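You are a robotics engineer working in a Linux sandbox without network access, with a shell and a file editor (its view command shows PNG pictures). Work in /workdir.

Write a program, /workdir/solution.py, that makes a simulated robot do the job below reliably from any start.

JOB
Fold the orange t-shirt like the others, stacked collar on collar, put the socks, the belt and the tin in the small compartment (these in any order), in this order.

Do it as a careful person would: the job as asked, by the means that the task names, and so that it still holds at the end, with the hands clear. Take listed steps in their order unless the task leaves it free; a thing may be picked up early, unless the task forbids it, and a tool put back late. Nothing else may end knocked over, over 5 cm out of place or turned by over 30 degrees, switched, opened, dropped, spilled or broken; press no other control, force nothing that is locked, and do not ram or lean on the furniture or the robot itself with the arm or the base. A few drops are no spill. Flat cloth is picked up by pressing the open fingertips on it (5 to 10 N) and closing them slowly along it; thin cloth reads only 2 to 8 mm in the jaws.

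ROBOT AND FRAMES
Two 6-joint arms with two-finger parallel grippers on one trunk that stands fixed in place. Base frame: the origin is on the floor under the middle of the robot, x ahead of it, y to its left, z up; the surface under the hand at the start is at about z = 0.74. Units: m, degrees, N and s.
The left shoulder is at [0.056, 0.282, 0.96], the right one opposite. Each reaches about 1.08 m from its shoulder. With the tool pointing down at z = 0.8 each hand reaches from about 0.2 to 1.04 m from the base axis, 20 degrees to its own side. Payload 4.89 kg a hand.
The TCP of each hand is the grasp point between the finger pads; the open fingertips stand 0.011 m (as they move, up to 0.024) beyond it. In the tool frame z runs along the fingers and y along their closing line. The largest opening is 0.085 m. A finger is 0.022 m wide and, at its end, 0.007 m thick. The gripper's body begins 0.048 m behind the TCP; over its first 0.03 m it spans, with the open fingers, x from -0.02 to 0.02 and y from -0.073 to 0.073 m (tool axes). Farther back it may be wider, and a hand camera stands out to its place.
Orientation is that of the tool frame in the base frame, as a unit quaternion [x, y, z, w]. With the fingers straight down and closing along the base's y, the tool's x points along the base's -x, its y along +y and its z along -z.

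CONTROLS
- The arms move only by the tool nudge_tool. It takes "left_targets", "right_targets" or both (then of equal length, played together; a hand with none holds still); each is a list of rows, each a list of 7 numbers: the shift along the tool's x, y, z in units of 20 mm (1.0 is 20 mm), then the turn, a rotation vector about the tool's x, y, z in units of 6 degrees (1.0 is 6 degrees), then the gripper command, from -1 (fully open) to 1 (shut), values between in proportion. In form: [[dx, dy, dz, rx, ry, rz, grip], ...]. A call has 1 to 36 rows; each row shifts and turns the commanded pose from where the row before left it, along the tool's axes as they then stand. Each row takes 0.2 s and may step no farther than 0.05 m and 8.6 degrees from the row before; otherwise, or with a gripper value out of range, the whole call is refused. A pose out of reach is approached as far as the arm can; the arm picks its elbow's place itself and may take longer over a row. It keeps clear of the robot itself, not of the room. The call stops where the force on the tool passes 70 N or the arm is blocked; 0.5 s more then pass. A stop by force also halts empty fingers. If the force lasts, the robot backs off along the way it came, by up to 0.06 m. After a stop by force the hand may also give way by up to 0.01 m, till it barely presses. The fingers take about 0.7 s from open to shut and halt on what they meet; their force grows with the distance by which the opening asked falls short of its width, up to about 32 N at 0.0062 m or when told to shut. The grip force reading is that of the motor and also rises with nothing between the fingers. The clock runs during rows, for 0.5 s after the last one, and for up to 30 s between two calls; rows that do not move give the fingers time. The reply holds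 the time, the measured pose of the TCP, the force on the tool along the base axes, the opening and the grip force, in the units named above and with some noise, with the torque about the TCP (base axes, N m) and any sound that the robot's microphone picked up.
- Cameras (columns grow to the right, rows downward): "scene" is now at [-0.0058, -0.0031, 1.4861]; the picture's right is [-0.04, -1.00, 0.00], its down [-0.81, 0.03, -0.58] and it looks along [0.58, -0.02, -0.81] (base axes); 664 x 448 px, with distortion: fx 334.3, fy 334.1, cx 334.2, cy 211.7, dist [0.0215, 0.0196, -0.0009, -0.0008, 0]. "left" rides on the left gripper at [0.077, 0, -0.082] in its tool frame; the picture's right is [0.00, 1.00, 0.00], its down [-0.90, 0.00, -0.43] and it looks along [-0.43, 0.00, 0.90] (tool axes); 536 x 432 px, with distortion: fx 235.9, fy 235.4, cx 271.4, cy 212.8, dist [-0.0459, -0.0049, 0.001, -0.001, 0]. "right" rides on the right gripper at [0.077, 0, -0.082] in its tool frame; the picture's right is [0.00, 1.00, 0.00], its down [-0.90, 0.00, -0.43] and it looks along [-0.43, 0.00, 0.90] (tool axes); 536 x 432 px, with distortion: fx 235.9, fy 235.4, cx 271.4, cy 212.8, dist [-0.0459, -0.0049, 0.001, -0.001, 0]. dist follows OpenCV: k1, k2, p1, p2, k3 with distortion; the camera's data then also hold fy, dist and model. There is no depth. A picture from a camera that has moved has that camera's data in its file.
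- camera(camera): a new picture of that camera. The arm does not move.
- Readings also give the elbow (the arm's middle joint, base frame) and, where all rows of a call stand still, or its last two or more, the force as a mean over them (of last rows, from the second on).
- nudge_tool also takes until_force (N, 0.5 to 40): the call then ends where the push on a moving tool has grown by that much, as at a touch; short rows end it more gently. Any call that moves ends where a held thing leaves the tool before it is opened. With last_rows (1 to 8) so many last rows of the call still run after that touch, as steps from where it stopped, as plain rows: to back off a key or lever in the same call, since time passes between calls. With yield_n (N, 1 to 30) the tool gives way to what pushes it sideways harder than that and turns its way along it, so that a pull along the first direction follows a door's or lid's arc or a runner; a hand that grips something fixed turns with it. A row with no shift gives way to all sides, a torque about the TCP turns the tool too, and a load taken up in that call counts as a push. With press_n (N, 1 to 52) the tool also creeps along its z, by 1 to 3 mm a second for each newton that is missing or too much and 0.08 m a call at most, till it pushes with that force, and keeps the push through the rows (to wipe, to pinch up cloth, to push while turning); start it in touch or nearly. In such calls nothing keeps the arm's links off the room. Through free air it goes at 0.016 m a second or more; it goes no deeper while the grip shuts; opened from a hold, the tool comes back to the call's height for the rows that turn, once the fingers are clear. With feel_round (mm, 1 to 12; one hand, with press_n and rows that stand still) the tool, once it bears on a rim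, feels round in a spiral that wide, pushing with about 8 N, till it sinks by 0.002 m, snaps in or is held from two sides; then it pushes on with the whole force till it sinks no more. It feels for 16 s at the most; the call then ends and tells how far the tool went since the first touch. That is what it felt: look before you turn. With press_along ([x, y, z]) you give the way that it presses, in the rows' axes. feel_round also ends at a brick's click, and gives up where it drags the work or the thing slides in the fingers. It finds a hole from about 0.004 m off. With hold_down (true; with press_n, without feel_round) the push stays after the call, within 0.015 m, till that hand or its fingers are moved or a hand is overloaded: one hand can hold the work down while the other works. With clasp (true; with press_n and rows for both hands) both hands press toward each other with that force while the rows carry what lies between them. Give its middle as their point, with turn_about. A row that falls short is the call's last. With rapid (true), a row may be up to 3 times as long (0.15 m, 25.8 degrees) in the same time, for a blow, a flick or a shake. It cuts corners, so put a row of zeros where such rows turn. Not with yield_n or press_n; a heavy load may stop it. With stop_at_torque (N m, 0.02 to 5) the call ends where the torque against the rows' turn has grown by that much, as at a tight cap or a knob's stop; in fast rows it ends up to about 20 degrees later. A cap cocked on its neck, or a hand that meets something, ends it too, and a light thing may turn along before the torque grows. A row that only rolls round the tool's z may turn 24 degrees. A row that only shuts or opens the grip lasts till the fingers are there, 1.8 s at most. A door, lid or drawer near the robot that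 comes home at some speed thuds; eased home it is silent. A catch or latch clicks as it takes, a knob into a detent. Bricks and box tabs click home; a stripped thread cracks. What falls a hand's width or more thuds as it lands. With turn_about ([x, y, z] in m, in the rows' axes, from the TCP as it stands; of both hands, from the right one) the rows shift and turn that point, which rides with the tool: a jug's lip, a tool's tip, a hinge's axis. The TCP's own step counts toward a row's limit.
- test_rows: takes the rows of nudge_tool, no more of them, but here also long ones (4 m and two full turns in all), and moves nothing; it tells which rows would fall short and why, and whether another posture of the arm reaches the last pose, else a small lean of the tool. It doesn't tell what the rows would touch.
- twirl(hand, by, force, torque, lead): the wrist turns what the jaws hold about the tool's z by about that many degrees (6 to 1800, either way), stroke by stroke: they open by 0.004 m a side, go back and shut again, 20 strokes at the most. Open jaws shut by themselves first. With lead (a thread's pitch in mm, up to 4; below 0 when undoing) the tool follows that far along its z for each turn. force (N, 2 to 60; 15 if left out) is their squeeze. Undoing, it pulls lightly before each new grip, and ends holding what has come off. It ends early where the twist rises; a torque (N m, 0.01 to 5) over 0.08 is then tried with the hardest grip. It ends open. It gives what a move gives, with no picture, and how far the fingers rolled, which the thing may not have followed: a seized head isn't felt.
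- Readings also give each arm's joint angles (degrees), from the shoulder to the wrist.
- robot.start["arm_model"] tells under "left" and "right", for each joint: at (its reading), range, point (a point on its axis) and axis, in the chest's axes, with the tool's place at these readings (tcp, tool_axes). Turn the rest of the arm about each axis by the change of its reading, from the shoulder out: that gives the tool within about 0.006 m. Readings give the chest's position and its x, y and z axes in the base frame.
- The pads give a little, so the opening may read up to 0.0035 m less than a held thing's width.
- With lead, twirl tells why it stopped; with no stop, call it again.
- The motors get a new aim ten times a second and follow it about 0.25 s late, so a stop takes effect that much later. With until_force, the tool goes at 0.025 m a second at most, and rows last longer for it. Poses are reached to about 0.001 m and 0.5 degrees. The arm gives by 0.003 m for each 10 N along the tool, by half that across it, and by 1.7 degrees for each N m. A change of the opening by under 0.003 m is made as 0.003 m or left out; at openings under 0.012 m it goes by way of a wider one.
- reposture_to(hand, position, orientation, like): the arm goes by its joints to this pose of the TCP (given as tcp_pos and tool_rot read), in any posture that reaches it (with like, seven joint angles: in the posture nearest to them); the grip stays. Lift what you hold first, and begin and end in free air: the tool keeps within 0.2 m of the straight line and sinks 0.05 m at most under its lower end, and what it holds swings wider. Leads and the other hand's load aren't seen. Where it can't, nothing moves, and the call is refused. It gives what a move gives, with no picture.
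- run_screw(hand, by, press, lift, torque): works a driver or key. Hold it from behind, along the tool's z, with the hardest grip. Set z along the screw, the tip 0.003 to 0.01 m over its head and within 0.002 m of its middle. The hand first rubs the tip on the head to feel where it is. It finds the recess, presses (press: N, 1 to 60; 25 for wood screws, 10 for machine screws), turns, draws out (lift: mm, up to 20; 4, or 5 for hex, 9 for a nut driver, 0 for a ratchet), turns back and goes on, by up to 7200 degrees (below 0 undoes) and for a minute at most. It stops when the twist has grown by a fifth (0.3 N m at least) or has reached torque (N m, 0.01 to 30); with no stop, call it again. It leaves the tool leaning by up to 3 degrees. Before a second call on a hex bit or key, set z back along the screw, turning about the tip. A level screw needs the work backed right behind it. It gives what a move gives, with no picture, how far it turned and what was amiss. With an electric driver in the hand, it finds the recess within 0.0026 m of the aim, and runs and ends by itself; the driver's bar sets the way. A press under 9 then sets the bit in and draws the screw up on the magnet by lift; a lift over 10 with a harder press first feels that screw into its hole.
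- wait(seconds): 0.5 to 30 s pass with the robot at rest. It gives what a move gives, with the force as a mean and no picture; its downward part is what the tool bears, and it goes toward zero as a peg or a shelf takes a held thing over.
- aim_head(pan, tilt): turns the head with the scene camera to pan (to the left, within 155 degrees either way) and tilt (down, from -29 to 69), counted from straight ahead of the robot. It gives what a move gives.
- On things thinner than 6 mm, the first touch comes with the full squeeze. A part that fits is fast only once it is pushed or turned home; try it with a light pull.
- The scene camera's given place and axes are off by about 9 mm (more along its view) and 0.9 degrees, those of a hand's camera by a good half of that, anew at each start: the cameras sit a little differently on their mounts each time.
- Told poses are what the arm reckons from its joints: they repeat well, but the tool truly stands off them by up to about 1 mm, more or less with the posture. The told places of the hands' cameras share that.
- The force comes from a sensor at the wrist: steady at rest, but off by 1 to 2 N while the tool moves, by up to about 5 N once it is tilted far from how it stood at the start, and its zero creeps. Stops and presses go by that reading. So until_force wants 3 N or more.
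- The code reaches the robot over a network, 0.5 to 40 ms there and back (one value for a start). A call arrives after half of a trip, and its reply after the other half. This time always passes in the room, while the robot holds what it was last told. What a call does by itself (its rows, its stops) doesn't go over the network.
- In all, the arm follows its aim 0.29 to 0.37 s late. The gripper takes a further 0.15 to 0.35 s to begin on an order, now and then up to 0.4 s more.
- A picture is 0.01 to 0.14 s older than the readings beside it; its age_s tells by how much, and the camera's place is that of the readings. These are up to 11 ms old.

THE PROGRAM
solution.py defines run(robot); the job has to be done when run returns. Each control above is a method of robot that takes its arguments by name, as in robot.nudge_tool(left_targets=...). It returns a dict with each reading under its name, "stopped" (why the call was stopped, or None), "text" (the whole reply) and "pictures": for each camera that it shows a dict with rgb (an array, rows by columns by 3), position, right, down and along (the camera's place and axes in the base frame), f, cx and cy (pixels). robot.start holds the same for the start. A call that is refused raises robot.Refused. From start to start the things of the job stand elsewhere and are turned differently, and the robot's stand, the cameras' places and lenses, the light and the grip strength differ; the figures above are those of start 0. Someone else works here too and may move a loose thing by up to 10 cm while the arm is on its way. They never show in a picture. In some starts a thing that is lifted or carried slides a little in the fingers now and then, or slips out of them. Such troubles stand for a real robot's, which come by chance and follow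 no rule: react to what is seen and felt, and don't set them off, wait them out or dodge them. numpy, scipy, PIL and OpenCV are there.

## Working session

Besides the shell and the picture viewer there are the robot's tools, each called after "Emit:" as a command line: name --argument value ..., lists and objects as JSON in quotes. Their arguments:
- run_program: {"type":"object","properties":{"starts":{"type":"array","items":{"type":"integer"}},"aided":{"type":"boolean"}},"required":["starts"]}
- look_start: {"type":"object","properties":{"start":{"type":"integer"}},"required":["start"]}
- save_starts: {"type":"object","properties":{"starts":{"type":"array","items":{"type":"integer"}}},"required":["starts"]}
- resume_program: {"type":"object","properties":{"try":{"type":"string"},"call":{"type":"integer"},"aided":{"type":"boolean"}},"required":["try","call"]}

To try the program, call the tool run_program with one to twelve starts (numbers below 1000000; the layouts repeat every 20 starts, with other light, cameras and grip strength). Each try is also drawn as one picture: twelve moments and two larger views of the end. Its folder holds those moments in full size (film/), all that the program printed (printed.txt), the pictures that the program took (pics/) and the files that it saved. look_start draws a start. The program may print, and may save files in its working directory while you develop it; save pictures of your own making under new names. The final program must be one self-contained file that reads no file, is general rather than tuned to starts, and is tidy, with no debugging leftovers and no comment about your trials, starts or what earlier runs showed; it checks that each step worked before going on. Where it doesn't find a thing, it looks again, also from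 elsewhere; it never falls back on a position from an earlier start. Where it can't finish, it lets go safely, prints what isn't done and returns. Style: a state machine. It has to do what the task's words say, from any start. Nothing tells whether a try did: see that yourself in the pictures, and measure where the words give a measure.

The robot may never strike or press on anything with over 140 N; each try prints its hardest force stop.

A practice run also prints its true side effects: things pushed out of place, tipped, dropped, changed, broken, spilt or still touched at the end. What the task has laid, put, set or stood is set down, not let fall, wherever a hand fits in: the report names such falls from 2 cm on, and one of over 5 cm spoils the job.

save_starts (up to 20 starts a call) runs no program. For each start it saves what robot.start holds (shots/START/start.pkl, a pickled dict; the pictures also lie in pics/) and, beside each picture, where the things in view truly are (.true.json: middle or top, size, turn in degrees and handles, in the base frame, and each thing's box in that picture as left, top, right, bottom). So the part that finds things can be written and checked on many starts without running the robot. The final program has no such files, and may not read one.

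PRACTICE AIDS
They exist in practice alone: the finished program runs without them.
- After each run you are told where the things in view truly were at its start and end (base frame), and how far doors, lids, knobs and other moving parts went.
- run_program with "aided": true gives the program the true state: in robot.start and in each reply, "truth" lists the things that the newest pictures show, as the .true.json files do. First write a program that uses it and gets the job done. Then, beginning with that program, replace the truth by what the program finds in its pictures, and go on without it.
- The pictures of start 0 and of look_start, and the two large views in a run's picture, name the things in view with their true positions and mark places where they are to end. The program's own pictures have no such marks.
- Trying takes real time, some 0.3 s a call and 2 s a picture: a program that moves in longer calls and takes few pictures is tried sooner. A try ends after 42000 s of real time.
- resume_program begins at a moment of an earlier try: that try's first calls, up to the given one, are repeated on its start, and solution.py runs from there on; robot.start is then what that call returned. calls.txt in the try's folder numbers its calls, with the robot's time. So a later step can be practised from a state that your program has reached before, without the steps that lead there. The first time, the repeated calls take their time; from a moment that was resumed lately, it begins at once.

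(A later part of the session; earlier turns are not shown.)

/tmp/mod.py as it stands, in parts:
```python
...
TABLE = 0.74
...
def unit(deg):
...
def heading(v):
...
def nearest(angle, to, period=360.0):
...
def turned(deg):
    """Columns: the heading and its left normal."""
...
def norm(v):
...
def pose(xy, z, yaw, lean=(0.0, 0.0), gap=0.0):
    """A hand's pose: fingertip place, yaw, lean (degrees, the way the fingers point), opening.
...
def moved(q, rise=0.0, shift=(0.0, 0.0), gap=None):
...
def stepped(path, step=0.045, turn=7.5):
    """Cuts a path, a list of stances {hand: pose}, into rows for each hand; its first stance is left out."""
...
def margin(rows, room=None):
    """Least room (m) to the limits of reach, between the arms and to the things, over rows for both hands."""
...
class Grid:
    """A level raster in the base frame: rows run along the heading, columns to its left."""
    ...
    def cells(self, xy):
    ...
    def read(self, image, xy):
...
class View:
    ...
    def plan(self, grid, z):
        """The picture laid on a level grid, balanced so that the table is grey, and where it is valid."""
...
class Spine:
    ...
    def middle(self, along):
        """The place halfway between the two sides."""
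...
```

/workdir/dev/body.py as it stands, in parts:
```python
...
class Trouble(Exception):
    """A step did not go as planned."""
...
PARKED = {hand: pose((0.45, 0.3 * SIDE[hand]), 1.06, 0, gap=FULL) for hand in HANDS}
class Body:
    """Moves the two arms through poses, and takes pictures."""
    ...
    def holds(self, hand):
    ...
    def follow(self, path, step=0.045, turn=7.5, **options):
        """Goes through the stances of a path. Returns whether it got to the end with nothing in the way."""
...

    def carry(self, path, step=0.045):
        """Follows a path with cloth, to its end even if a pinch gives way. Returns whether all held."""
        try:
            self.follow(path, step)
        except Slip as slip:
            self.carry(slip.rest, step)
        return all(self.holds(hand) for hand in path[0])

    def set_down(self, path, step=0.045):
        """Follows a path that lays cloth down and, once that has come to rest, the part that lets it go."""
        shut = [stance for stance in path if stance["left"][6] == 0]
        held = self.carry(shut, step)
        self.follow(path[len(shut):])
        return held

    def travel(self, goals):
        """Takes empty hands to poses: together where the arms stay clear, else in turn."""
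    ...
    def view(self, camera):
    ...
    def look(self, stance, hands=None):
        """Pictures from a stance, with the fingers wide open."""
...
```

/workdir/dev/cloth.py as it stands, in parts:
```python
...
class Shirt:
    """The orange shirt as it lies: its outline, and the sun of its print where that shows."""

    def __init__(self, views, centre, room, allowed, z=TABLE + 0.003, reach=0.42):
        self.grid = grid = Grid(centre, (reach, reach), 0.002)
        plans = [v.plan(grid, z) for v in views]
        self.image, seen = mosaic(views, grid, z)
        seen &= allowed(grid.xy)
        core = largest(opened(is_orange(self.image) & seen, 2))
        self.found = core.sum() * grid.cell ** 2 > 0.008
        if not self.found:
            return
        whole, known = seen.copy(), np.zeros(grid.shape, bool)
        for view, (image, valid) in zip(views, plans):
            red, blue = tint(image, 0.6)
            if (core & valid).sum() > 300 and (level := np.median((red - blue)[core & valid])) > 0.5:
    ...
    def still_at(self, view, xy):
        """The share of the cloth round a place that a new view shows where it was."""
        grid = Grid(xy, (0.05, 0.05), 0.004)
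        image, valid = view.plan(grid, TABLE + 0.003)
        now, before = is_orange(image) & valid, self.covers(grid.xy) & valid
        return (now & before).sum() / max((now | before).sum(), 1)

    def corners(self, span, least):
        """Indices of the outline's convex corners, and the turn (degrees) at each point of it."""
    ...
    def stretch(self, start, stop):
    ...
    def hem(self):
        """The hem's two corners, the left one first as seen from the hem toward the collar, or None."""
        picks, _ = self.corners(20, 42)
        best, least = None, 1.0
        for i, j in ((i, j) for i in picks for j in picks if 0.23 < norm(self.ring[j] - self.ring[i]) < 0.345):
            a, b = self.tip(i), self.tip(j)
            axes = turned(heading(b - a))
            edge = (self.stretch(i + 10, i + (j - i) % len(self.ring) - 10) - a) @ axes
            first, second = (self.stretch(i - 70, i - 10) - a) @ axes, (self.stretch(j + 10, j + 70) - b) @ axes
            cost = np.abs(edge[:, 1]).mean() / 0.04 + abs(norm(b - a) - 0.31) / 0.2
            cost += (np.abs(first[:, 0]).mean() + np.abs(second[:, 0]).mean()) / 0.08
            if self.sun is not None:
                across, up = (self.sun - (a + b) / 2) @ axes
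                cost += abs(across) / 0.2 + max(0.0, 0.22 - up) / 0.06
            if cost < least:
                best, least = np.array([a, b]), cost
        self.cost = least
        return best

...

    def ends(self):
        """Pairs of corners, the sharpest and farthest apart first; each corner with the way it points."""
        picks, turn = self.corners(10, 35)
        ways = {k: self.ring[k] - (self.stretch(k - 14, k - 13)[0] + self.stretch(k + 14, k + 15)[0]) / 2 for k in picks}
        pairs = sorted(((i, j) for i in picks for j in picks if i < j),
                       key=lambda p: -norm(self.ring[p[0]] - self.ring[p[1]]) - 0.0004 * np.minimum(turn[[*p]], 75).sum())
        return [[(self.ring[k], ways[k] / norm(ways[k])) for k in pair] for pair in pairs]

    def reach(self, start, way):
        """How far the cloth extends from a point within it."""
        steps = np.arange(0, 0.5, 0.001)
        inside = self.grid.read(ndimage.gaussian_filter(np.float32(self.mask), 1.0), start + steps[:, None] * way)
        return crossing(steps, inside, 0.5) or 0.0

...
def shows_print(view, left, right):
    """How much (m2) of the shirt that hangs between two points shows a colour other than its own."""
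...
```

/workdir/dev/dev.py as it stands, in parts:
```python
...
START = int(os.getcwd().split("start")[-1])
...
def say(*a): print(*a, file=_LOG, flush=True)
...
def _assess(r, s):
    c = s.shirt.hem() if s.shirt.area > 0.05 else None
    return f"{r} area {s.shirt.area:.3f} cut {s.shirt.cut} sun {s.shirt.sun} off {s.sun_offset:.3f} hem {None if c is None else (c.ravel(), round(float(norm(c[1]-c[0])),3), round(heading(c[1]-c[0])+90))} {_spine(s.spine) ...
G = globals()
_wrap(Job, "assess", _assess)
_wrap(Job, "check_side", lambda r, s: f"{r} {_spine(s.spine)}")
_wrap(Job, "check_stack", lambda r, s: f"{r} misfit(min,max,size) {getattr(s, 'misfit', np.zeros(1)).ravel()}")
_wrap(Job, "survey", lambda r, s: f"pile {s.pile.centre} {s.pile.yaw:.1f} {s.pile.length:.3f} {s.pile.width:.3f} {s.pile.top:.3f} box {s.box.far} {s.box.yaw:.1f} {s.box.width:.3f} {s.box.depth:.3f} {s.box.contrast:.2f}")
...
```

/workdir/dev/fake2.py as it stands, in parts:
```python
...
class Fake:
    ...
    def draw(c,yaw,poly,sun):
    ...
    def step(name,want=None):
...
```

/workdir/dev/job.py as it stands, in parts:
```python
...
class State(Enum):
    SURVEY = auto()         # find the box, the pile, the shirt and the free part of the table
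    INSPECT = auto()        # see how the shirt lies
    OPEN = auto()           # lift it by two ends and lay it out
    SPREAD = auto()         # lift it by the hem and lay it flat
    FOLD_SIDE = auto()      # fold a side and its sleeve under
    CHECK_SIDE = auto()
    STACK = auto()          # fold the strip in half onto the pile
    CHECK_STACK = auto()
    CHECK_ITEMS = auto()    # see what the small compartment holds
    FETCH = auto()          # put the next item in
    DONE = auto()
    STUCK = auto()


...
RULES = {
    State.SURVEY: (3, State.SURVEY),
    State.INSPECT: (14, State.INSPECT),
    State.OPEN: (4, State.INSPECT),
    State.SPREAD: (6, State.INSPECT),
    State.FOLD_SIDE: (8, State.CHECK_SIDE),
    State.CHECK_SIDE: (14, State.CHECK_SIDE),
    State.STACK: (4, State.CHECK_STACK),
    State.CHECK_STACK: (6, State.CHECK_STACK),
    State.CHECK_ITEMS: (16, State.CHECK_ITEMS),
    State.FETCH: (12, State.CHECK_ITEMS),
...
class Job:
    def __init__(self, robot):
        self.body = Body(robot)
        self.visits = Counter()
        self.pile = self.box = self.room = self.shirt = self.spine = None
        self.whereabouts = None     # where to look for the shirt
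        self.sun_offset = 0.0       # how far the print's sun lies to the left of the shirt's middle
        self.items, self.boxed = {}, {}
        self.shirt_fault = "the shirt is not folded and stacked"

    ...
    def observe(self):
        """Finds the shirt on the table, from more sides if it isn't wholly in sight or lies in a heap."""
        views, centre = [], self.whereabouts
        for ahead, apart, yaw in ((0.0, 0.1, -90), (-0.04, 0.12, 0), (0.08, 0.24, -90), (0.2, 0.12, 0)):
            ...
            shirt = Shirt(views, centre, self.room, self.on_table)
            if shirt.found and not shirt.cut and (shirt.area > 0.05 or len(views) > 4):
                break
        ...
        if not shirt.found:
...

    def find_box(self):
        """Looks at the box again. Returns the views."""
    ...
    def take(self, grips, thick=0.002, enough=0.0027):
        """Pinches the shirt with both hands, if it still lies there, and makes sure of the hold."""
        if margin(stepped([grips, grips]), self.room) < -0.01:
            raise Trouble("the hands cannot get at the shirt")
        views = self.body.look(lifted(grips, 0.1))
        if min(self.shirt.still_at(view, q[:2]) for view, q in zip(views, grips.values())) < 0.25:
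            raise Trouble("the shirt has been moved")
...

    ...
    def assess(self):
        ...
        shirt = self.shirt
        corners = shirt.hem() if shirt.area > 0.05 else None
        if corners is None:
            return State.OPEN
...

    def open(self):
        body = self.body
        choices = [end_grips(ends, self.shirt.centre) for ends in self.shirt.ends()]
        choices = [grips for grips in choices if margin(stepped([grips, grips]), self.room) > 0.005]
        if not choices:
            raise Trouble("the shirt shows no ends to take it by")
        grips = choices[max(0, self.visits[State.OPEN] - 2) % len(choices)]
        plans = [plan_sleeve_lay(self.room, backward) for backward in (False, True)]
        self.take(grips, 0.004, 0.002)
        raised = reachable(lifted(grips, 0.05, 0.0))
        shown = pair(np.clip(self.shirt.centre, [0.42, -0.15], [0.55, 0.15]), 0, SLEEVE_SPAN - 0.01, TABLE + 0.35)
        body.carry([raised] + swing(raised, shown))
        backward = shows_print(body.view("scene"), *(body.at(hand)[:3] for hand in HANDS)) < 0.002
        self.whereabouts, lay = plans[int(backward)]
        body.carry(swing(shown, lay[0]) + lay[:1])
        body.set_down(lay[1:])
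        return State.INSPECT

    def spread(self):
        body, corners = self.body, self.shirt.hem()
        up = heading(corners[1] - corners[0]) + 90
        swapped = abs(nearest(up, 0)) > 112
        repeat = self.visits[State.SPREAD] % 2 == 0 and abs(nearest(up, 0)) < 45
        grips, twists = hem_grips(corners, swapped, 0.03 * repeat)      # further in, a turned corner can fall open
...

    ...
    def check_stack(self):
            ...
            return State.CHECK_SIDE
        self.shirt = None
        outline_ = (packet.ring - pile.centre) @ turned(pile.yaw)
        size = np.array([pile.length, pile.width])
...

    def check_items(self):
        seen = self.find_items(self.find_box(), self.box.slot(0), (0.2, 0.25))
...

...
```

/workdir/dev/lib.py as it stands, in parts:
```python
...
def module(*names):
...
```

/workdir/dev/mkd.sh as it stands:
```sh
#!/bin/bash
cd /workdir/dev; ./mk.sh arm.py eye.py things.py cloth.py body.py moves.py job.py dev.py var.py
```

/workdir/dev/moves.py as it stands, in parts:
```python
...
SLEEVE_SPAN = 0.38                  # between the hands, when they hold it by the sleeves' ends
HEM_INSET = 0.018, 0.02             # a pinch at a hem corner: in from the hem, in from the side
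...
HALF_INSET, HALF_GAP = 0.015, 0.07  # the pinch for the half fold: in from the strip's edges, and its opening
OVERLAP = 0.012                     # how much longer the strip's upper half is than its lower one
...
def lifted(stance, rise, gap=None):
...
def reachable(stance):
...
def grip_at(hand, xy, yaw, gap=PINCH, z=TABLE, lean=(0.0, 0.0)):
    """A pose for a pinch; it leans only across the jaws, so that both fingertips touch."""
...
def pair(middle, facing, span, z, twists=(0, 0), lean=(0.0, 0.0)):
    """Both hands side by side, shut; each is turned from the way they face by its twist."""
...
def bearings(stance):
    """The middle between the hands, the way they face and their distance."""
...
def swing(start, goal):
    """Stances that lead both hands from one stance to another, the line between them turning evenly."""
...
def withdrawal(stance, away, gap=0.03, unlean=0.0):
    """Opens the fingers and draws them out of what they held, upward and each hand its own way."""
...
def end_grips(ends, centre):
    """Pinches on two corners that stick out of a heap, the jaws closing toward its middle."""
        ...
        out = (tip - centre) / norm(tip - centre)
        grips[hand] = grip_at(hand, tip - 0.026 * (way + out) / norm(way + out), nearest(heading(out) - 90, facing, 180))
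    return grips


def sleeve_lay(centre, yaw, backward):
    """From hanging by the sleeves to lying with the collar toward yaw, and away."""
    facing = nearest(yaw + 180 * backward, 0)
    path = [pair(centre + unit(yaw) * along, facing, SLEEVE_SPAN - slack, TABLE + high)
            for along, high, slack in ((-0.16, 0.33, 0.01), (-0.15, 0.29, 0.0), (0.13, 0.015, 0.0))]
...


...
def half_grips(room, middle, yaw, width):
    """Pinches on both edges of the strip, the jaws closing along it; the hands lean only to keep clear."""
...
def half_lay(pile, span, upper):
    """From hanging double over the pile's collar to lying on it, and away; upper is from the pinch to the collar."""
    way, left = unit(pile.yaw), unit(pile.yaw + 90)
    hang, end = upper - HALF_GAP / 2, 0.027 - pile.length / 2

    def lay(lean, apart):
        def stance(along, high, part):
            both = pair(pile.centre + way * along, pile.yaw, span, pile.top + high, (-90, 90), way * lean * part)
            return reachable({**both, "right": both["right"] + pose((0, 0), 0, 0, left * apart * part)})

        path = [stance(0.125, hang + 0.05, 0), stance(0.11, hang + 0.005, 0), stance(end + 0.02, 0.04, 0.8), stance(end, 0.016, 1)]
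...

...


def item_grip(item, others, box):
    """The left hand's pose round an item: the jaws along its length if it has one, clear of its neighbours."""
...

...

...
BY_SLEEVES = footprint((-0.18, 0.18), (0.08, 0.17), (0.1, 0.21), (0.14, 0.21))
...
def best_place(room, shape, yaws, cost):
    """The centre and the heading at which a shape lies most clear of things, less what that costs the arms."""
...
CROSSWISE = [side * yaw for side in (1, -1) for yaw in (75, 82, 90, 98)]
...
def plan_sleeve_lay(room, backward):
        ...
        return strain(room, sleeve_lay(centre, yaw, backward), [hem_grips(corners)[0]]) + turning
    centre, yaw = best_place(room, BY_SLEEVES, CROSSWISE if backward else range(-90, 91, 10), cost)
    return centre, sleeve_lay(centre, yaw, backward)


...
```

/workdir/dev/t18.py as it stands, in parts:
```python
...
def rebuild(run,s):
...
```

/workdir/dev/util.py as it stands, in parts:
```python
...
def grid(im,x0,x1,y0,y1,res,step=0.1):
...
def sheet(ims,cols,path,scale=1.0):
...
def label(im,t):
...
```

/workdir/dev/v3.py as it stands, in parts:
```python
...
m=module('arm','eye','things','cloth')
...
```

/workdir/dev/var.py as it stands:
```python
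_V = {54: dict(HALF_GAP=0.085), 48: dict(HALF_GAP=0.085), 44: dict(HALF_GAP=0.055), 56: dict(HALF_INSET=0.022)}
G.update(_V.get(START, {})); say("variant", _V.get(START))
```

```bash
cd /workdir/dev; cp -r /workdir/dev /workdir/dev_bak013 2>/dev/null; cat arm.py; grep -l "has been moved\|not where" ../runs/01[023]_start*/log.txt
```

```text
from collections import Counter
from enum import Enum, auto

import cv2
import numpy as np
from scipy import ndimage
from scipy.optimize import least_squares
from scipy.spatial.transform import Rotation

HANDS = ("left", "right")
SIDE = {"left": 1.0, "right": -1.0}
UP = np.array([0.0, 0.0, 1.0])
TABLE = 0.74
TIP = 0.0235            # fingertips beyond the TCP, nearly shut
FULL = 0.085            # largest opening
UPPER_BALLS, HAND_BALLS = 8, 10     # of an arm's spheres, the first cover the upper arm and the last the hand


# ---------------------------------------------------------------- geometry

def unit(deg):
    return np.array([np.cos(np.radians(deg)), np.sin(np.radians(deg))])


def heading(v):
    return float(np.degrees(np.arctan2(v[1], v[0])))


def nearest(angle, to, period=360.0):
    return (angle - to + period / 2) % period - period / 2 + to


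def turned(deg):
    """Columns: the heading and its left normal."""
    return np.array([unit(deg), unit(deg + 90)]).T


def norm(v):
    return np.linalg.norm(v, axis=-1)


def pose(xy, z, yaw, lean=(0.0, 0.0), gap=0.0):
    """A hand's pose: fingertip place, yaw, lean (degrees, the way the fingers point), opening.

    At yaw 0 the jaws close along y and the camera is on the robot's side."""
    return np.array([xy[0], xy[1], z, yaw, lean[0], lean[1], gap], float)


def moved(q, rise=0.0, shift=(0.0, 0.0), gap=None):
    return np.r_[q[:2] + shift, q[2] + rise, q[3:6], q[6] if gap is None else gap]


def frames(poses):
    """TCP places and tool axes of an array of poses."""
    q = np.atleast_2d(poses)
    lean = Rotation.from_rotvec(np.c_[q[:, 5], -q[:, 4], np.zeros(len(q))], degrees=True)
    axes = (lean * Rotation.from_rotvec(q[:, 3:4] * UP, degrees=True)).as_matrix() * [-1.0, 1.0, -1.0]
    return q[:, :3] - TIP * axes[:, :, 2], axes


class Arm:
    """Closed-form model of one arm, elbow up."""
    UPPER, FORE, OFFSET, WRIST, TOOL = 0.425, 0.392, 0.134, 0.1, 0.242

    def __init__(self, hand):
        self.side = SIDE[hand]
        self.base = np.array([0.06, 0.42 * self.side, 0.96])

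    def chain(self, poses):
        tcp, axes = frames(poses)
        centre = tcp - self.TOOL * axes[:, :, 2]
        out = centre - self.base
        radius = np.maximum(norm(out[:, :2]), self.OFFSET + 1e-3)
        bearing = np.arctan2(out[:, 1], out[:, 0]) + self.side * np.arcsin(self.OFFSET / radius)
        ahead = np.c_[np.cos(bearing), np.sin(bearing), np.zeros(len(tcp))]
        across = np.cross(UP, ahead)
        link = np.cross(axes[:, :, 2], across)
        link /= np.maximum(norm(link), 1e-6)[:, None]
        wrist = centre - self.WRIST * link
        far, high = ((wrist - self.base) * ahead).sum(1), wrist[:, 2] - self.base[2]
        span = np.hypot(far, high)
        bend = np.arccos(np.clip((span ** 2 + self.UPPER ** 2 - self.FORE ** 2) / (2 * span * self.UPPER), -1, 1))
        rise = np.arctan2(high, far) + bend
        elbow = self.base + self.UPPER * (np.cos(rise)[:, None] * ahead + np.sin(rise)[:, None] * UP)
        return dict(tcp=tcp, axes=axes, centre=centre, wrist=wrist, elbow=elbow, span=span, far=far,
                    inward=-self.side * across, bearing=np.degrees(bearing))

    def slack(self, poses):
        """How far (m) each pose lies inside the arm's reach, folded or stretched."""
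        c = self.chain(poses)
        roll = np.abs(np.atleast_2d(poses)[:, 3] - c["bearing"])
        return np.minimum.reduce([0.805 - c["span"], c["span"] - 0.175, c["far"] - 0.03, (168 - roll) / 300])

    def balls(self, poses):
        """Spheres that cover the arm and the hand: centres (poses, spheres, 3) and radii."""
        c = self.chain(poses)
        outer = c["wrist"] - 0.127 * c["inward"]
        upper = 0.138 * c["inward"]
        links = [(self.base + upper, c["elbow"] + upper, [0.084, 0.075, 0.058, 0.055, 0.055, 0.062, 0.082, 0.084]),
                 (c["elbow"], outer, [0.05] * 8), (outer, c["wrist"] + 0.02 * c["inward"], [0.05] * 3),
                 (c["wrist"], c["centre"], [0.05] * 3)]
        points = [a + (b - a) * t for a, b, sizes in links for t in np.linspace(0, 1, len(sizes))]
        radii = [r for _, _, sizes in links for r in sizes]
        wide = 0.03 + 0.22 * np.atleast_2d(poses)[:, 6]
        for x, y, z, r in ((0, 0, -0.26, 0.048), (0, 0, -0.2, 0.045), (0, 0, -0.15, 0.043), (0, 0, -0.1, 0.042),
                           (0, 1, -0.06, 0.028), (0, -1, -0.06, 0.028), (0, 0.6, 0, 0.016), (0, -0.6, 0, 0.016),
                           (0.085, 0, -0.092, 0.028), (-0.043, 0, -0.12, 0.022)):
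            ax = c["axes"]
            points.append(c["tcp"] + x * ax[:, :, 0] + (y * wide)[:, None] * ax[:, :, 1] + z * ax[:, :, 2])
            radii.append(r)
        return np.stack(points, 1), np.array(radii)

    def unwound(self, q):
        """The same pose with its yaw inside the wrist's range."""
        q = np.array(q, float)
        q[3] = nearest(q[3], self.chain(q)["bearing"][0])
        return q

    def leaning(self, q, axis=None, want=0.008):
        """The pose, leant as little as brings it within reach (only along axis, if given)."""
        if self.slack(q)[0] >= want:
            return q
        ways = [axis, -axis] if axis is not None else [unit(a) for a in range(0, 360, 15)]
        tries = np.array([q + pose((0, 0), 0, 0, w * a) for a in range(3, 58, 3) for w in ways])
        tries = tries[norm(tries[:, 4:6]) <= 62]
        slack = self.slack(tries)
        return tries[np.argmax(slack >= want) if slack.max() >= want else np.argmax(slack)]


ARMS = {hand: Arm(hand) for hand in HANDS}


def clearance(left, right):
    """For each pair of poses, the least gap (m) between the arms, or between a hand and its own arm."""
    def gap(one, other, first=slice(None), second=slice(None)):
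        (a, ra), (b, rb) = one, other
        return (norm(a[:, first, None] - b[:, None, second]) - ra[first, None] - rb[second]).min((1, 2))

    arms = ARMS["left"].balls(left), ARMS["right"].balls(right)
    return np.min([gap(*arms)] + [gap(arm, arm, slice(UPPER_BALLS), slice(-HAND_BALLS, None)) for arm in arms], 0)


def stepped(path, step=0.045, turn=7.5):
    """Cuts a path, a list of stances {hand: pose}, into rows for each hand; its first stance is left out."""
    rows = {hand: [] for hand in path[0]}
    for before, after in zip(path, path[1:]):
        moves = np.abs([after[hand] - before[hand] for hand in rows])
        tilt = norm(moves[:, 4:6])
        spin = np.hypot(moves[:, 3], tilt) + 0.3 * np.minimum(moves[:, 3], tilt)
        count = int(np.ceil(max(norm(moves[:, :3]).max() / step, spin.max() / turn, 0.5)))
        for hand in rows:
            rows[hand] += list(np.linspace(before[hand], after[hand], count + 1)[1:])
    return {hand: np.array(r) for hand, r in rows.items()}


def margin(rows, room=None):
    """Least room (m) to the limits of reach, between the arms and to the things, over rows for both hands."""
    gaps = [ARMS[hand].slack(rows[hand]).min() + 0.01 for hand in HANDS]
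    if room:
        gaps += [room.room_for_hand(hand, rows[hand]) + 0.005 for hand in HANDS]
    return min(clearance(rows["left"], rows["right"]).min(), *gaps)
```

```bash
cd /workdir/dev; python3 - <<'EOF'
def rep(f,a,b):
    s=open(f).read(); assert a in s,(f,a); open(f,'w').write(s.replace(a,b))
s=open('cloth.py').read()
i=s.index('    def ends(self):'); j=s.index('    def reach(self')
s=s[:i]+'''    def ends(self, tried):
        """Pairs of sharp corners to lift it by, the best first; each corner with the way it points.

        Of a heap they are those farthest apart, else the ends of one edge; a pair that has been tried comes last."""
        picks, turn = self.corners(10, 35)
        ways = {k: self.ring[k] - (self.stretch(k - 14, k - 13)[0] + self.stretch(k + 14, k + 15)[0]) / 2 for k in picks}

        def merit(pair):
            ends, steps = self.ring[pair], abs(pair[1] - pair[0])
            apart, edge = norm(ends[1] - ends[0]), 0.002 * min(steps, len(self.ring) - steps)
            length = apart if self.area < self.HEAP else min(apart, 0.3, 0.67 - apart) - 0.5 * (edge - apart)
            again = all(any(norm(end - place) < 0.08 for place in tried) for end in ends)
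            return length + 0.0004 * np.minimum(turn[pair], 75).sum() - again
        pairs = sorted(([i, j] for i in picks for j in picks if i < j), key=merit, reverse=True)
        return [[(self.ring[k], ways[k] / norm(ways[k])) for k in pair] for pair in pairs]

'''+s[j:]
s=s.replace('''where that shows."""

    def __init__(self, views, centre, room, allowed, z=TABLE + 0.003, reach=0.42):
        self.grid = grid = Grid(centre, (reach, reach), 0.002)
''','''where that shows."""
    HEAP = 0.045            # it covers less of the table than this (m2) when it lies in a heap

    def __init__(self, views, centre, room, allowed, z=TABLE + 0.003, reach=0.42):
        self.grid = grid = Grid(centre, (reach, reach), 0.002)
        self.z = z
''')
s=s.replace("view.plan(grid, TABLE + 0.003)\n        now","view.plan(grid, self.z)\n        now")
s=s.replace('''        picks, _ = self.corners(20, 42)
''','''        picks = self.corners(20, 42)[0] if self.area > self.HEAP else []
''').replace("        self.cost = least\n","")
open('cloth.py','w').write(s)

rep('moves.py','''tip - 0.026 * (way + out)''','''tip - 0.021 * (way + out)''')
rep('moves.py','''nearest(heading(out) - 90, facing, 180))''','''nearest(heading(out) - 90, facing, 180), 0.034)''')
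rep('moves.py','''def sleeve_lay(centre, yaw, backward):''','''def sleeve_lay(centre, yaw, backward, span=SLEEVE_SPAN):''')
rep('moves.py','''facing, SLEEVE_SPAN - slack, TABLE + high)''','''facing, span - slack, TABLE + high)''')
rep('moves.py','''    centre, yaw = best_place(room, BY_SLEEVES, CROSSWISE if backward else range(-90, 91, 10), cost)
    return centre, sleeve_lay(centre, yaw, backward)
''','''    return best_place(room, BY_SLEEVES, CROSSWISE if backward else range(-90, 91, 10), cost)
''')
rep('moves.py','''    hang, end = upper - HALF_GAP / 2, 0.027 - pile.length / 2

    def lay(lean, apart):
        def stance(along, high, part):
            both = pair(pile.centre + way * along, pile.yaw,''','''    hang, end = upper - HALF_GAP / 2, 0.027 - pile.length / 2

    def lay(lean, apart):
        centre = pile.centre + way * (0.005 - 0.0004 * lean)    # fingers that point back lay the cloth further back

        def stance(along, high, part):
            both = pair(centre + way * along, pile.yaw,''')
rep('moves.py','''def item_grip(''','''def trail(grip, centre, yaw):
    """From the left hand's pinch on the pile up, across, and down so that the cloth trails out on the table."""
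    def stance(xy, high):
        return reachable({"left": pose(xy, TABLE + high, grip[3])})

    path = [stance(grip, 0.12), stance(grip[:2] - 0.08 * unit(yaw), 0.53), stance(centre - 0.12 * unit(yaw), 0.53),
            stance(centre - 0.16 * unit(yaw), 0.42), stance(centre + 0.2 * unit(yaw), 0.015)]
    return path + withdrawal(path[-1], {"left": unit(yaw) / 2})


def item_grip(''')

s=open('job.py').read()
i=s.index('    def open(self):'); j=s.index('    def spread(self):')
s=s[:i]+'''    def open(self):
        body, shirt = self.body, self.shirt
        choices = (end_grips(ends, shirt.centre) for ends in shirt.ends(self.let_go_at))
        grips = next((grips for grips in choices if margin(stepped([grips, grips]), self.room) > 0.005), None)
        if grips is None:
            raise Trouble("the shirt shows no ends to take it by")
        places = [plan_sleeve_lay(self.room, backward) for backward in (False, True)]
        self.take(grips, 0.004, 0.002)
        raised = reachable(lifted(grips, 0.05, 0.0))
        slack, taut = (pair(np.clip(shirt.centre, [0.42, -0.15], [0.55, 0.15]), 0, span, TABLE + 0.35)
                       for span in (np.clip(bearings(grips)[2] - 0.02, 0.18, SLEEVE_SPAN), SLEEVE_SPAN))
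        body.carry([raised] + swing(raised, slack))
        body.carry([taut], until_force=4)
        shown = body.stance()
        backward = shows_print(body.view("scene"), *(q[:3] for q in shown.values())) < 0.002
        self.whereabouts, yaw = places[int(backward)]
        lay = sleeve_lay(self.whereabouts, yaw, backward, bearings(shown)[2] - 0.004)
        body.carry(swing(shown, lay[0]) + lay[:1])
        body.set_down(lay[1:])
        self.let_go_at = [q[:2] for q in lay[2].values()]
        return State.INSPECT

'''+s[j:]
s=s.replace('''        corners = shirt.hem() if shirt.area > 0.05 else None
''','''        corners = shirt.hem()
''').replace("(shirt.area > 0.05 or len(views) > 4)","(shirt.area > Shirt.HEAP or len(views) > 4)")
s=s.replace('''        self.sun_offset = 0.0 ''','''        self.let_go_at = []         # where the two ends lie by which it was last laid out
        self.sun_offset = 0.0 ''')
s=s.replace('''    CHECK_STACK = auto()
''','''    CHECK_STACK = auto()
    UNSTACK = auto()        # take a packet that came out badly back to the table
''')
s=s.replace('''    State.INSPECT: (14, State.INSPECT),
    State.OPEN: (4, State.INSPECT),
    State.SPREAD: (6, State.INSPECT),
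    State.FOLD_SIDE: (8, State.CHECK_SIDE),
    State.CHECK_SIDE: (14, State.CHECK_SIDE),
    State.STACK: (4, State.CHECK_STACK),
    State.CHECK_STACK: (6, State.CHECK_STACK),
''','''    State.INSPECT: (30, State.INSPECT),
    State.OPEN: (12, State.INSPECT),
    State.SPREAD: (12, State.INSPECT),
    State.FOLD_SIDE: (12, State.CHECK_SIDE),
    State.CHECK_SIDE: (18, State.CHECK_SIDE),
    State.STACK: (6, State.CHECK_STACK),
    State.CHECK_STACK: (10, State.CHECK_STACK),
    State.UNSTACK: (2, State.CHECK_STACK),
''')
s=s.replace('''        if margin(stepped([grips, grips]), self.room) < -0.01:
            raise Trouble("the hands cannot get at the shirt")
        views = self.body.look(lifted(grips, 0.1))
''','''        if margin(stepped([{**PARKED, **grips}] * 2), self.room) < -0.01:
            raise Trouble("the hands cannot get at the shirt")
        views = self.body.look({**PARKED, **lifted(grips, 0.1)}, list(grips))
''').replace('"""Pinches the shirt with both hands, if','"""Pinches the shirt, if')
i=s.index('        self.shirt = None\n        outline_'); j=s.index('    def check_items(self):')
s=s[:i]+'''        self.shirt = packet
        rim = (packet.ring - pile.centre) @ turned(pile.yaw)
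        size = np.array([pile.length, pile.width])
        misfit = np.abs([rim.min(0) + size / 2, rim.max(0) - size / 2, np.ptp(rim, axis=0) - size]).max()
        if misfit < 0.025:
            self.shirt_fault = None
        elif self.visits[State.UNSTACK] < RULES[State.UNSTACK][0]:
            return State.UNSTACK
        return State.CHECK_ITEMS

    def unstack(self):
        pile, way = self.pile, unit(self.pile.yaw)
        neck = pile.centre + way * (self.shirt.reach(pile.centre, way) - HEM_INSET[0])
        grip = grip_at("left", neck, pile.yaw, z=pile.top)
        self.take({"left": grip}, 0.002, 0.002)
        self.body.set_down(trail(grip, self.whereabouts, self.spine.yaw))
        return State.INSPECT

'''+s[j:]
s=s.replace('"the shirt is not folded and stacked"','"the shirt does not lie neatly folded on the pile"')
open('job.py','w').write(s)
rep('body.py','''    def carry(self, path, step=0.045):
        """Follows a path with cloth, to its end even if a pinch gives way. Returns whether all held."""
        try:
            self.follow(path, step)
        except Slip as slip:
            self.carry(slip.rest, step)
        return all(self.holds(hand) for hand in path[0])
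''','''    def carry(self, path, step=0.045, **options):
        """Follows a path with cloth, and goes on if a pinch gives way, so that the cloth still comes to lie."""
        try:
            self.follow(path, step, **options)
        except Slip as slip:
            self.carry(slip.rest, step, **options)
''')
rep('body.py','''        held = self.carry(shut, step)
        self.follow(path[len(shut):])
        return held
''','''        self.carry(shut, step)
        self.follow(path[len(shut):])
''')
rep('dev.py','''    c = s.shirt.hem() if s.shirt.area > 0.05 else None''','''    c = s.shirt.hem()''')
rep('dev.py','''f"{r} misfit(min,max,size) {getattr(s, 'misfit', np.zeros(1)).ravel()}")''','''f"{r} misfit(min,max,size) {_misfit(s)}")''')
rep('dev.py','''G = globals()
''','''def _misfit(s):
    rim = (s.shirt.ring - s.pile.centre) @ turned(s.pile.yaw); size = np.array([s.pile.length, s.pile.width])
    return np.ravel([rim.min(0) + size / 2, rim.max(0) - size / 2, np.ptp(rim, axis=0) - size])
G = globals()
''')
EOF
cat > t25.py <<'EOF'
"""t25.py run starts: the pair that ends() would take in the states that were followed by open"""
from t18 import *
m2=module('arm','eye','things','cloth','body','moves')
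ims=[]
for arg in sys.argv[1:]:
    run,s=arg.split(':')
    S,pile,room,box,on=rebuild(run,s); last=None; tried=[]
    for i,st in enumerate(S):
        last=st['truth'] or last
        if st['name']=='open':
            L=[l for l in st['lines'] if ' t=' in l]
            if len(L)>3: tried=[np.array(a.split(),float)[:2] for a in re.findall(r'\| \w \[([^\]]*)\]',L[-2])]
        if st['name'] in('inspect','check_side') and st['views'] and i+1<len(S) and S[i+1]['name'] in('open','finish'):
            sh=m.Shirt(st['views'],last['centre'],room,on)
            if not sh.found: continue
            im=np.uint8(np.clip(sh.image,0,255)); P=lambda xy: tuple(np.int32(sh.grid.cells(np.array(xy)[:2])[::-1]).tolist())
            e=sh.ends(tried)[0]; cv2.line(im,P(e[0][0]),P(e[1][0]),(0,0,255),2)
            for k,c in enumerate(last['own_corners']): cv2.circle(im,P(c),4,(0,0,0) if k<2 else (0,160,0),-1)
            ims.append(label(up(im[80:-80,80:-80]),f'{s}:{i} {sh.area:.3f}'))
sheet(ims[:24],6,'/tmp/a.png')
EOF
python3 t25.py 013:42 012:50 012:42 012:49 012:57 012:46 012:52
```

```text
(no output)
```

View /tmp/a.png

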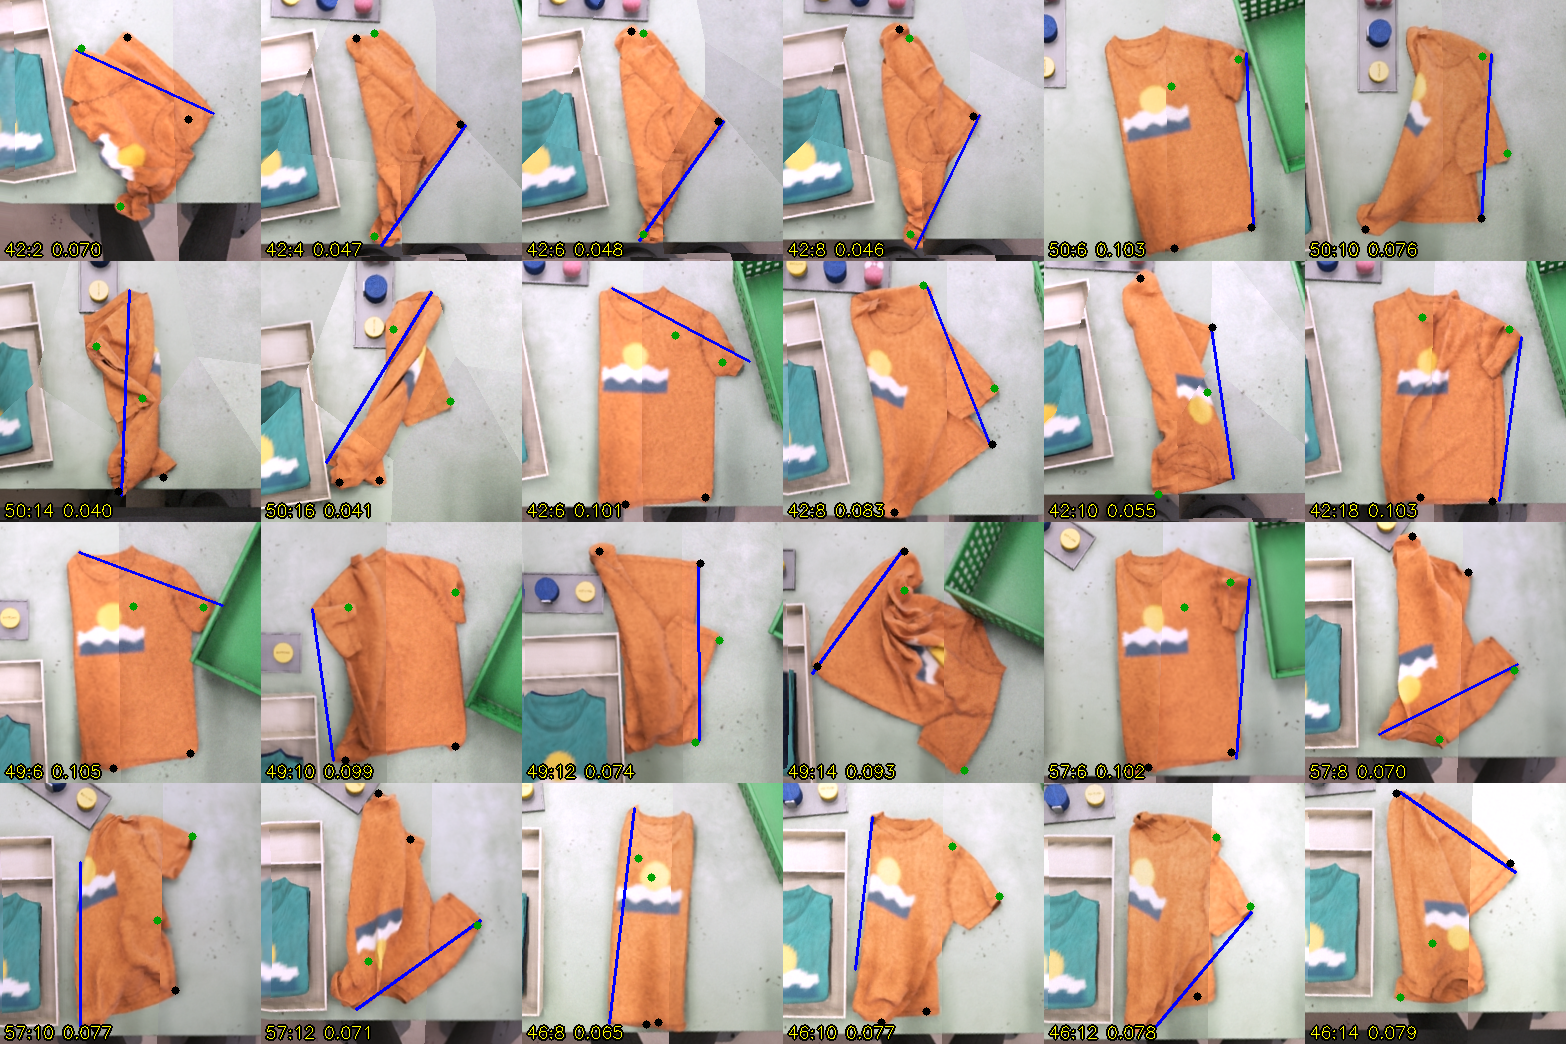

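```bash
cd /workdir/dev; python3 - <<'EOF'
s=open('cloth.py').read()
i=s.index('        picks, turn = self.corners(10, 35)\n        ways'); j=s.index('        pairs = sorted(([i, j]')
s=s[:i]+'''        picks, turn = self.corners(10, 35)
        sharp = np.minimum(turn, 75) + np.minimum(self.corners(20, 35)[1], 80)
        ways = {k: self.ring[k] - (self.stretch(k - 14, k - 13)[0] + self.stretch(k + 14, k + 15)[0]) / 2 for k in picks}

        def merit(pair):
            ends, steps = self.ring[pair], abs(pair[1] - pair[0])
            apart, edge = norm(ends[1] - ends[0]), 0.002 * min(steps, len(self.ring) - steps)
            old = sum(any(norm(end - place) < 0.08 for place in tried) for end in ends)
            if self.area < self.HEAP:
                return apart + 0.0004 * np.minimum(turn[pair], 75).sum() - (old == 2)
            return min(apart, 0.27, 0.65 - apart) - 0.3 * (edge - apart) + 0.0012 * sharp[pair].sum() - (0, 0.03, 1)[old]
'''+s[j:]
open('cloth.py','w').write(s)
EOF
python3 t25.py 013:42 012:50 012:42 012:49 012:57 012:46 012:52; python3 -c "
import cv2; im=cv2.imread('/tmp/a.png'); cv2.imwrite('/tmp/a.png',cv2.resize(im,None,fx=0.75,fy=0.75,interpolation=cv2.INTER_AREA))"; cat fake2.py | head -70
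```

```text
"""dry run of the dev solution: real survey pictures, then drawn shirts; checks reach/clearance of every row"""
import sys, os, glob, json, pickle, numpy as np, cv2, importlib.util
from scipy.spatial.transform import Rotation
from lib import truth, pic
class Refused(Exception): pass
def rect(t,g=0):
    a=np.radians(t['yaw']); u=np.array([np.cos(a),np.sin(a)]); v=np.array([-u[1],u[0]]); c=np.array(t['centre'][:2]); s=t['size']
    return np.array([c+i*u*(s[0]/2+g)+j*v*(s[1]/2+g) for i,j in ((1,1),(1,-1),(-1,-1),(-1,1))])
class Fake:
    Refused=Refused
    def __init__(s,st,m):
        s.start=pickle.load(open(f'/workdir/shots/{st}/start.pkl','rb')); s.r=dict(s.start); s.m=m; s.worst=[]; s.tag=''; s.w=0.005
    def nudge_tool(s,left_targets=None,right_targets=None,rapid=False,**kw):
        k=3 if rapid else 1; m=s.m; R_={h:[] for h in m.HANDS}; b=s.job.body
        n=len(left_targets or right_targets); assert n<=36
        for i in range(n):
            for h,rows in (('left',left_targets),('right',right_targets)):
                if rows:
                    r=np.array(rows[i]); p=np.array(s.r[h+'_tcp_pos']); R=Rotation.from_quat(s.r[h+'_tool_rot'])
                    assert np.linalg.norm(r[:3])*0.02<=0.05*k and np.linalg.norm(r[3:6])*6<=8.6*k and abs(r[6])<=1,(s.tag,h,r)
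                    s.r[h+'_tcp_pos']=list(p+R.apply(r[:3]*0.02)); s.r[h+'_tool_rot']=list((R*Rotation.from_rotvec(r[3:6]*6,degrees=True)).as_quat()); s.r[h+'_grip_width']=max(s.w,(1-r[6])/2*0.085)
                b.reading=s.r; q=b.at(h); q[6]=s.r[h+'_grip_width']; R_[h].append(q)
        R_={h:np.array(v) for h,v in R_.items()}
        sl=min(m.ARMS[h].slack(R_[h]).min() for h in m.HANDS); cl=m.clearance(R_['left'],R_['right']).min(); rm=min(b.room.room_for_hand(h,R_[h]) for h in m.HANDS) if b.room else 1
        lean=max(m.norm(r[:,4:6]).max() for r in R_.values())
        if sl<0 or cl<0.008 or (rm<0.003 and s.tag!='fetch') or lean>42: s.worst.append(f"{s.tag}:{'T' if rapid else ''}n{n} sl{sl:.3f} cl{cl:.3f} rm{rm:.3f} lean{lean:.0f}")
        s.r['time_s']+=n*0.2+0.5
        return dict(s.r)
    def wait(s,seconds): s.r['time_s']+=seconds; return dict(s.r)
def load():
    sp=importlib.util.spec_from_file_location('sol','/workdir/solution.py'); m=importlib.util.module_from_spec(sp); sp.loader.exec_module(m); return m
def dry(st,typeA):
    os.makedirs(f'/tmp/x_start{st}',exist_ok=True); os.chdir(f'/tmp/x_start{st}'); open('log.txt','w')
    m=load(); f=Fake(st%20,m); job=m.Job(f); f.job=job; T=truth(st)
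    pics=sorted(glob.glob(f'/workdir/runs/009_start{st}/pics/*[lr]???*.png')); pics=[p for p in pics if not os.path.basename(p).startswith('000')][:9]
    def view(s,c): return m.View(pic(pics.pop(0)),s.cameras[c]) if pics else None
    m.Body.view=view; m.Shirt.still_at=lambda *a:1.0; m.shows_print=lambda *a:0.007*typeA
    plans=[]; bp=m.best_place
    def best(*a): r=bp(*a); plans.append(r); return r
    m.best_place=best
    def draw(c,yaw,poly,sun):
        sh=m.Shirt.__new__(m.Shirt); g=sh.grid=m.Grid(c,(0.42,0.42),0.002); P=np.vstack([poly[0],np.array(poly[1])[::-1]*[1,-1]])@m.turned(yaw).T+c
        sh.mask=cv2.fillPoly(np.zeros(g.shape,np.uint8),[np.int32(np.round(g.cells(P))[:,::-1])],1)>0; sh.found=True; sh.cut=False; sh.area=sh.mask.sum()*4e-6; sh.centre=g.xy[sh.mask].mean(0)
        ring=m.outline(g,sh.mask); walk=np.r_[0,np.cumsum(m.norm(np.diff(ring,axis=0)))]; sh.ring=np.stack([np.interp(np.arange(0,walk[-1],0.002),walk,k) for k in ring.T],1); sh.sun=c+m.unit(yaw)*sun; return sh
    FL=[(-.21,.16),(.03,.157),(.02,.195),(.09,.235),(.18,.15),(.2,.06)]; ST=[(-.21,m.FOLD_LINE[1]+.003),(.2,m.FOLD_LINE[0]+.003)]; L1=[(-.15,.15),(.07,.15),(.1,.21),(.14,.2)]
    def obs(shape,sun,k):
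        def o():
            job.body.look({h:m.pose(np.clip(plans[k][0],[0.36,-0.3],[0.75,0.3])+[0,m.SIDE[h]*0.1],1.06,-90*m.SIDE[h]) for h in m.HANDS})
            job.shirt=draw(*plans[k],shape,sun); return job.shirt
        job.observe=o
    def step(name,want=None):
        f.tag=name; job.visits[m.State[name.upper()]]+=name!='survey' or 1; r=getattr(job,name)(); assert want is None or r.name==want,(name,r)
    step('survey','OPEN'); m.Box.track=lambda *a:True
    step('open'); obs((L1,L1),0.12,0 if typeA else 1); step('inspect','SPREAD'); step('spread'); obs((FL,FL),0.077,2); step('inspect','FOLD_SIDE'); step('fold_side')
    obs((ST,FL),0.077,2); step('check_side','FOLD_SIDE'); step('fold_side'); obs((ST,ST),0.077,2); step('check_side','STACK'); step('stack')
    its=dict(job.items); f.w=0.04; job.find_items=lambda *a:dict(its)
    for n in m.ITEMS:
        step('fetch'); it=its[n]; it.centre=job.body.at('left')[:2]; job.boxed[n]=it
    L=open('log.txt').read().splitlines()
    print(st,'A' if typeA else 'B',f"t={f.r['time_s']:.0f}",[x.split('best_place')[1].replace('array','') for x in L if 'best_place' in x],'\n   ',f.worst)
for st in map(int,sys.argv[1:]): dry(st,st%20 in (0,2,3,5,6,8,10,11,16,18))
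```

View /tmp/a.png

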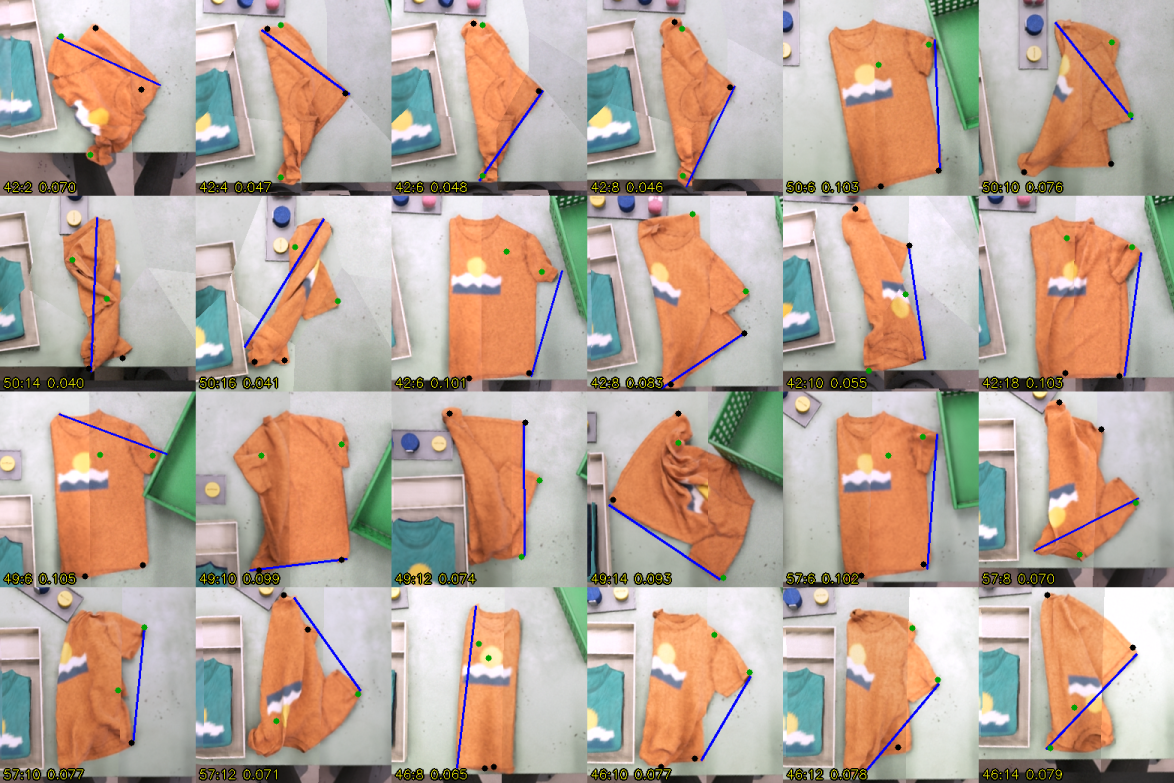

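```bash
cd /workdir/dev; python3 - <<'EOF'
s=open('fake2.py').read()
s=s.replace("step('stack')\n","step('stack')\n    PK=[(-.11,.08),(.1,.095)]; job.shirt=draw(job.pile.centre,job.pile.yaw,(PK,PK),-0.03); job.body.travel(m.PARKED); job.whereabouts=plans[2][0]; step('unstack')\n")
open('fake2.py','w').write(s)
open('var.py','w').write('''
_carry = Body.carry
def _hang_pictures(s, path, *a, **k):
    _carry(s, path, *a, **k)
    import inspect as _i
    if _i.stack()[1].function == "stack":
        for c in ("left", "right", "scene"): s.view(c)
Body.carry = _hang_pictures
def _once(owner, name, nth, f):
    g = getattr(owner, name); n = [0]
    def h(*a, **k):
        n[0] += 1
        return f(g, *a, **k) if n[0] == nth else g(*a, **k)
    setattr(owner, name, h)
def _bad_pair(seed):
    def f(g, s, tried):
        P = [p for p in g(s, tried)[3:] if 0.13 < norm(p[0][0] - p[1][0]) < 0.19]
        np.random.default_rng(seed).shuffle(P); return P
    _once(Shirt, "ends", 1, f)
def _force(name, nth, state):
    _once(Job, name, nth, lambda g, s: (g(s), state)[1])
def _slack(amount):
    g = side_fold
    def f(shoulder, hem, side, far, drag):
        grips, up, down = g(shoulder, hem, side, far, drag); w = unit(heading(shoulder - hem))
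        def loosen(st, k): return {h: moved(q, 0, -w * k * amount / 2 * (1 if h == far else -1)) for h, q in st.items()}
        return grips, [loosen(st, 1) for st in up], [loosen(down[0], 1), loosen(down[1], 0.7)] + down[2:]
    G["side_fold"] = f
def _quick():
    def stack(self):
        body, spine, pile = self.body, self.spine, self.pile
        say("== STATE stack")
        self.find_box()
        upper = (spine.length + OVERLAP) / 2
        along = spine.top - upper
        grips = half_grips(self.room, spine.middle(along), spine.yaw, spine.edge(1, along) + spine.edge(-1, along))
        lay = half_lay(pile, bearings(grips)[2] + 0.006, upper)
        raised = reachable(lifted(grips, lay[0]["left"][2] - TABLE, 0.0))
        self.take(grips, 0.005, 0.004)
        body.set_down([raised] + swing(raised, lay[0]) + lay, 0.048)
        return State.CHECK_STACK
    Job.stack = stack
_V = {21: lambda: _bad_pair(1), 22: lambda: _bad_pair(2), 29: lambda: _bad_pair(3), 24: lambda: _force("check_side", 1, State.OPEN),
      26: lambda: _force("check_stack", 1, State.UNSTACK), 32: lambda: _force("check_stack", 1, State.UNSTACK),
      23: lambda: _slack(0.02), 37: lambda: _slack(0.035), 38: _quick, 39: _quick}
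if START in _V: _V[START]()
REAL_CAP = 8000
say("variant", START in _V)
''')
EOF
./mkd.sh; (timeout 550 python3 fake2.py 62 69 78 70 72 77 2>&1 | cut -c1-300 | grep -v room > /tmp/f1.txt &  timeout 550 python3 fake2.py 71 73 75 67 76 61 2>&1 | cut -c1-300| grep -v room > /tmp/f2.txt; wait); cat /tmp/f1.txt /tmp/f2.txt
```

```text
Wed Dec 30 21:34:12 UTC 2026
    []
    []
    []
    []
    ['check_side:Tn7 sl0.143 cl0.007 rm0.121 lean7']
    []
    []
    ['spread:n29 sl0.009 cl0.004 rm0.030 lean25']
    []
    []
    []
    []
```

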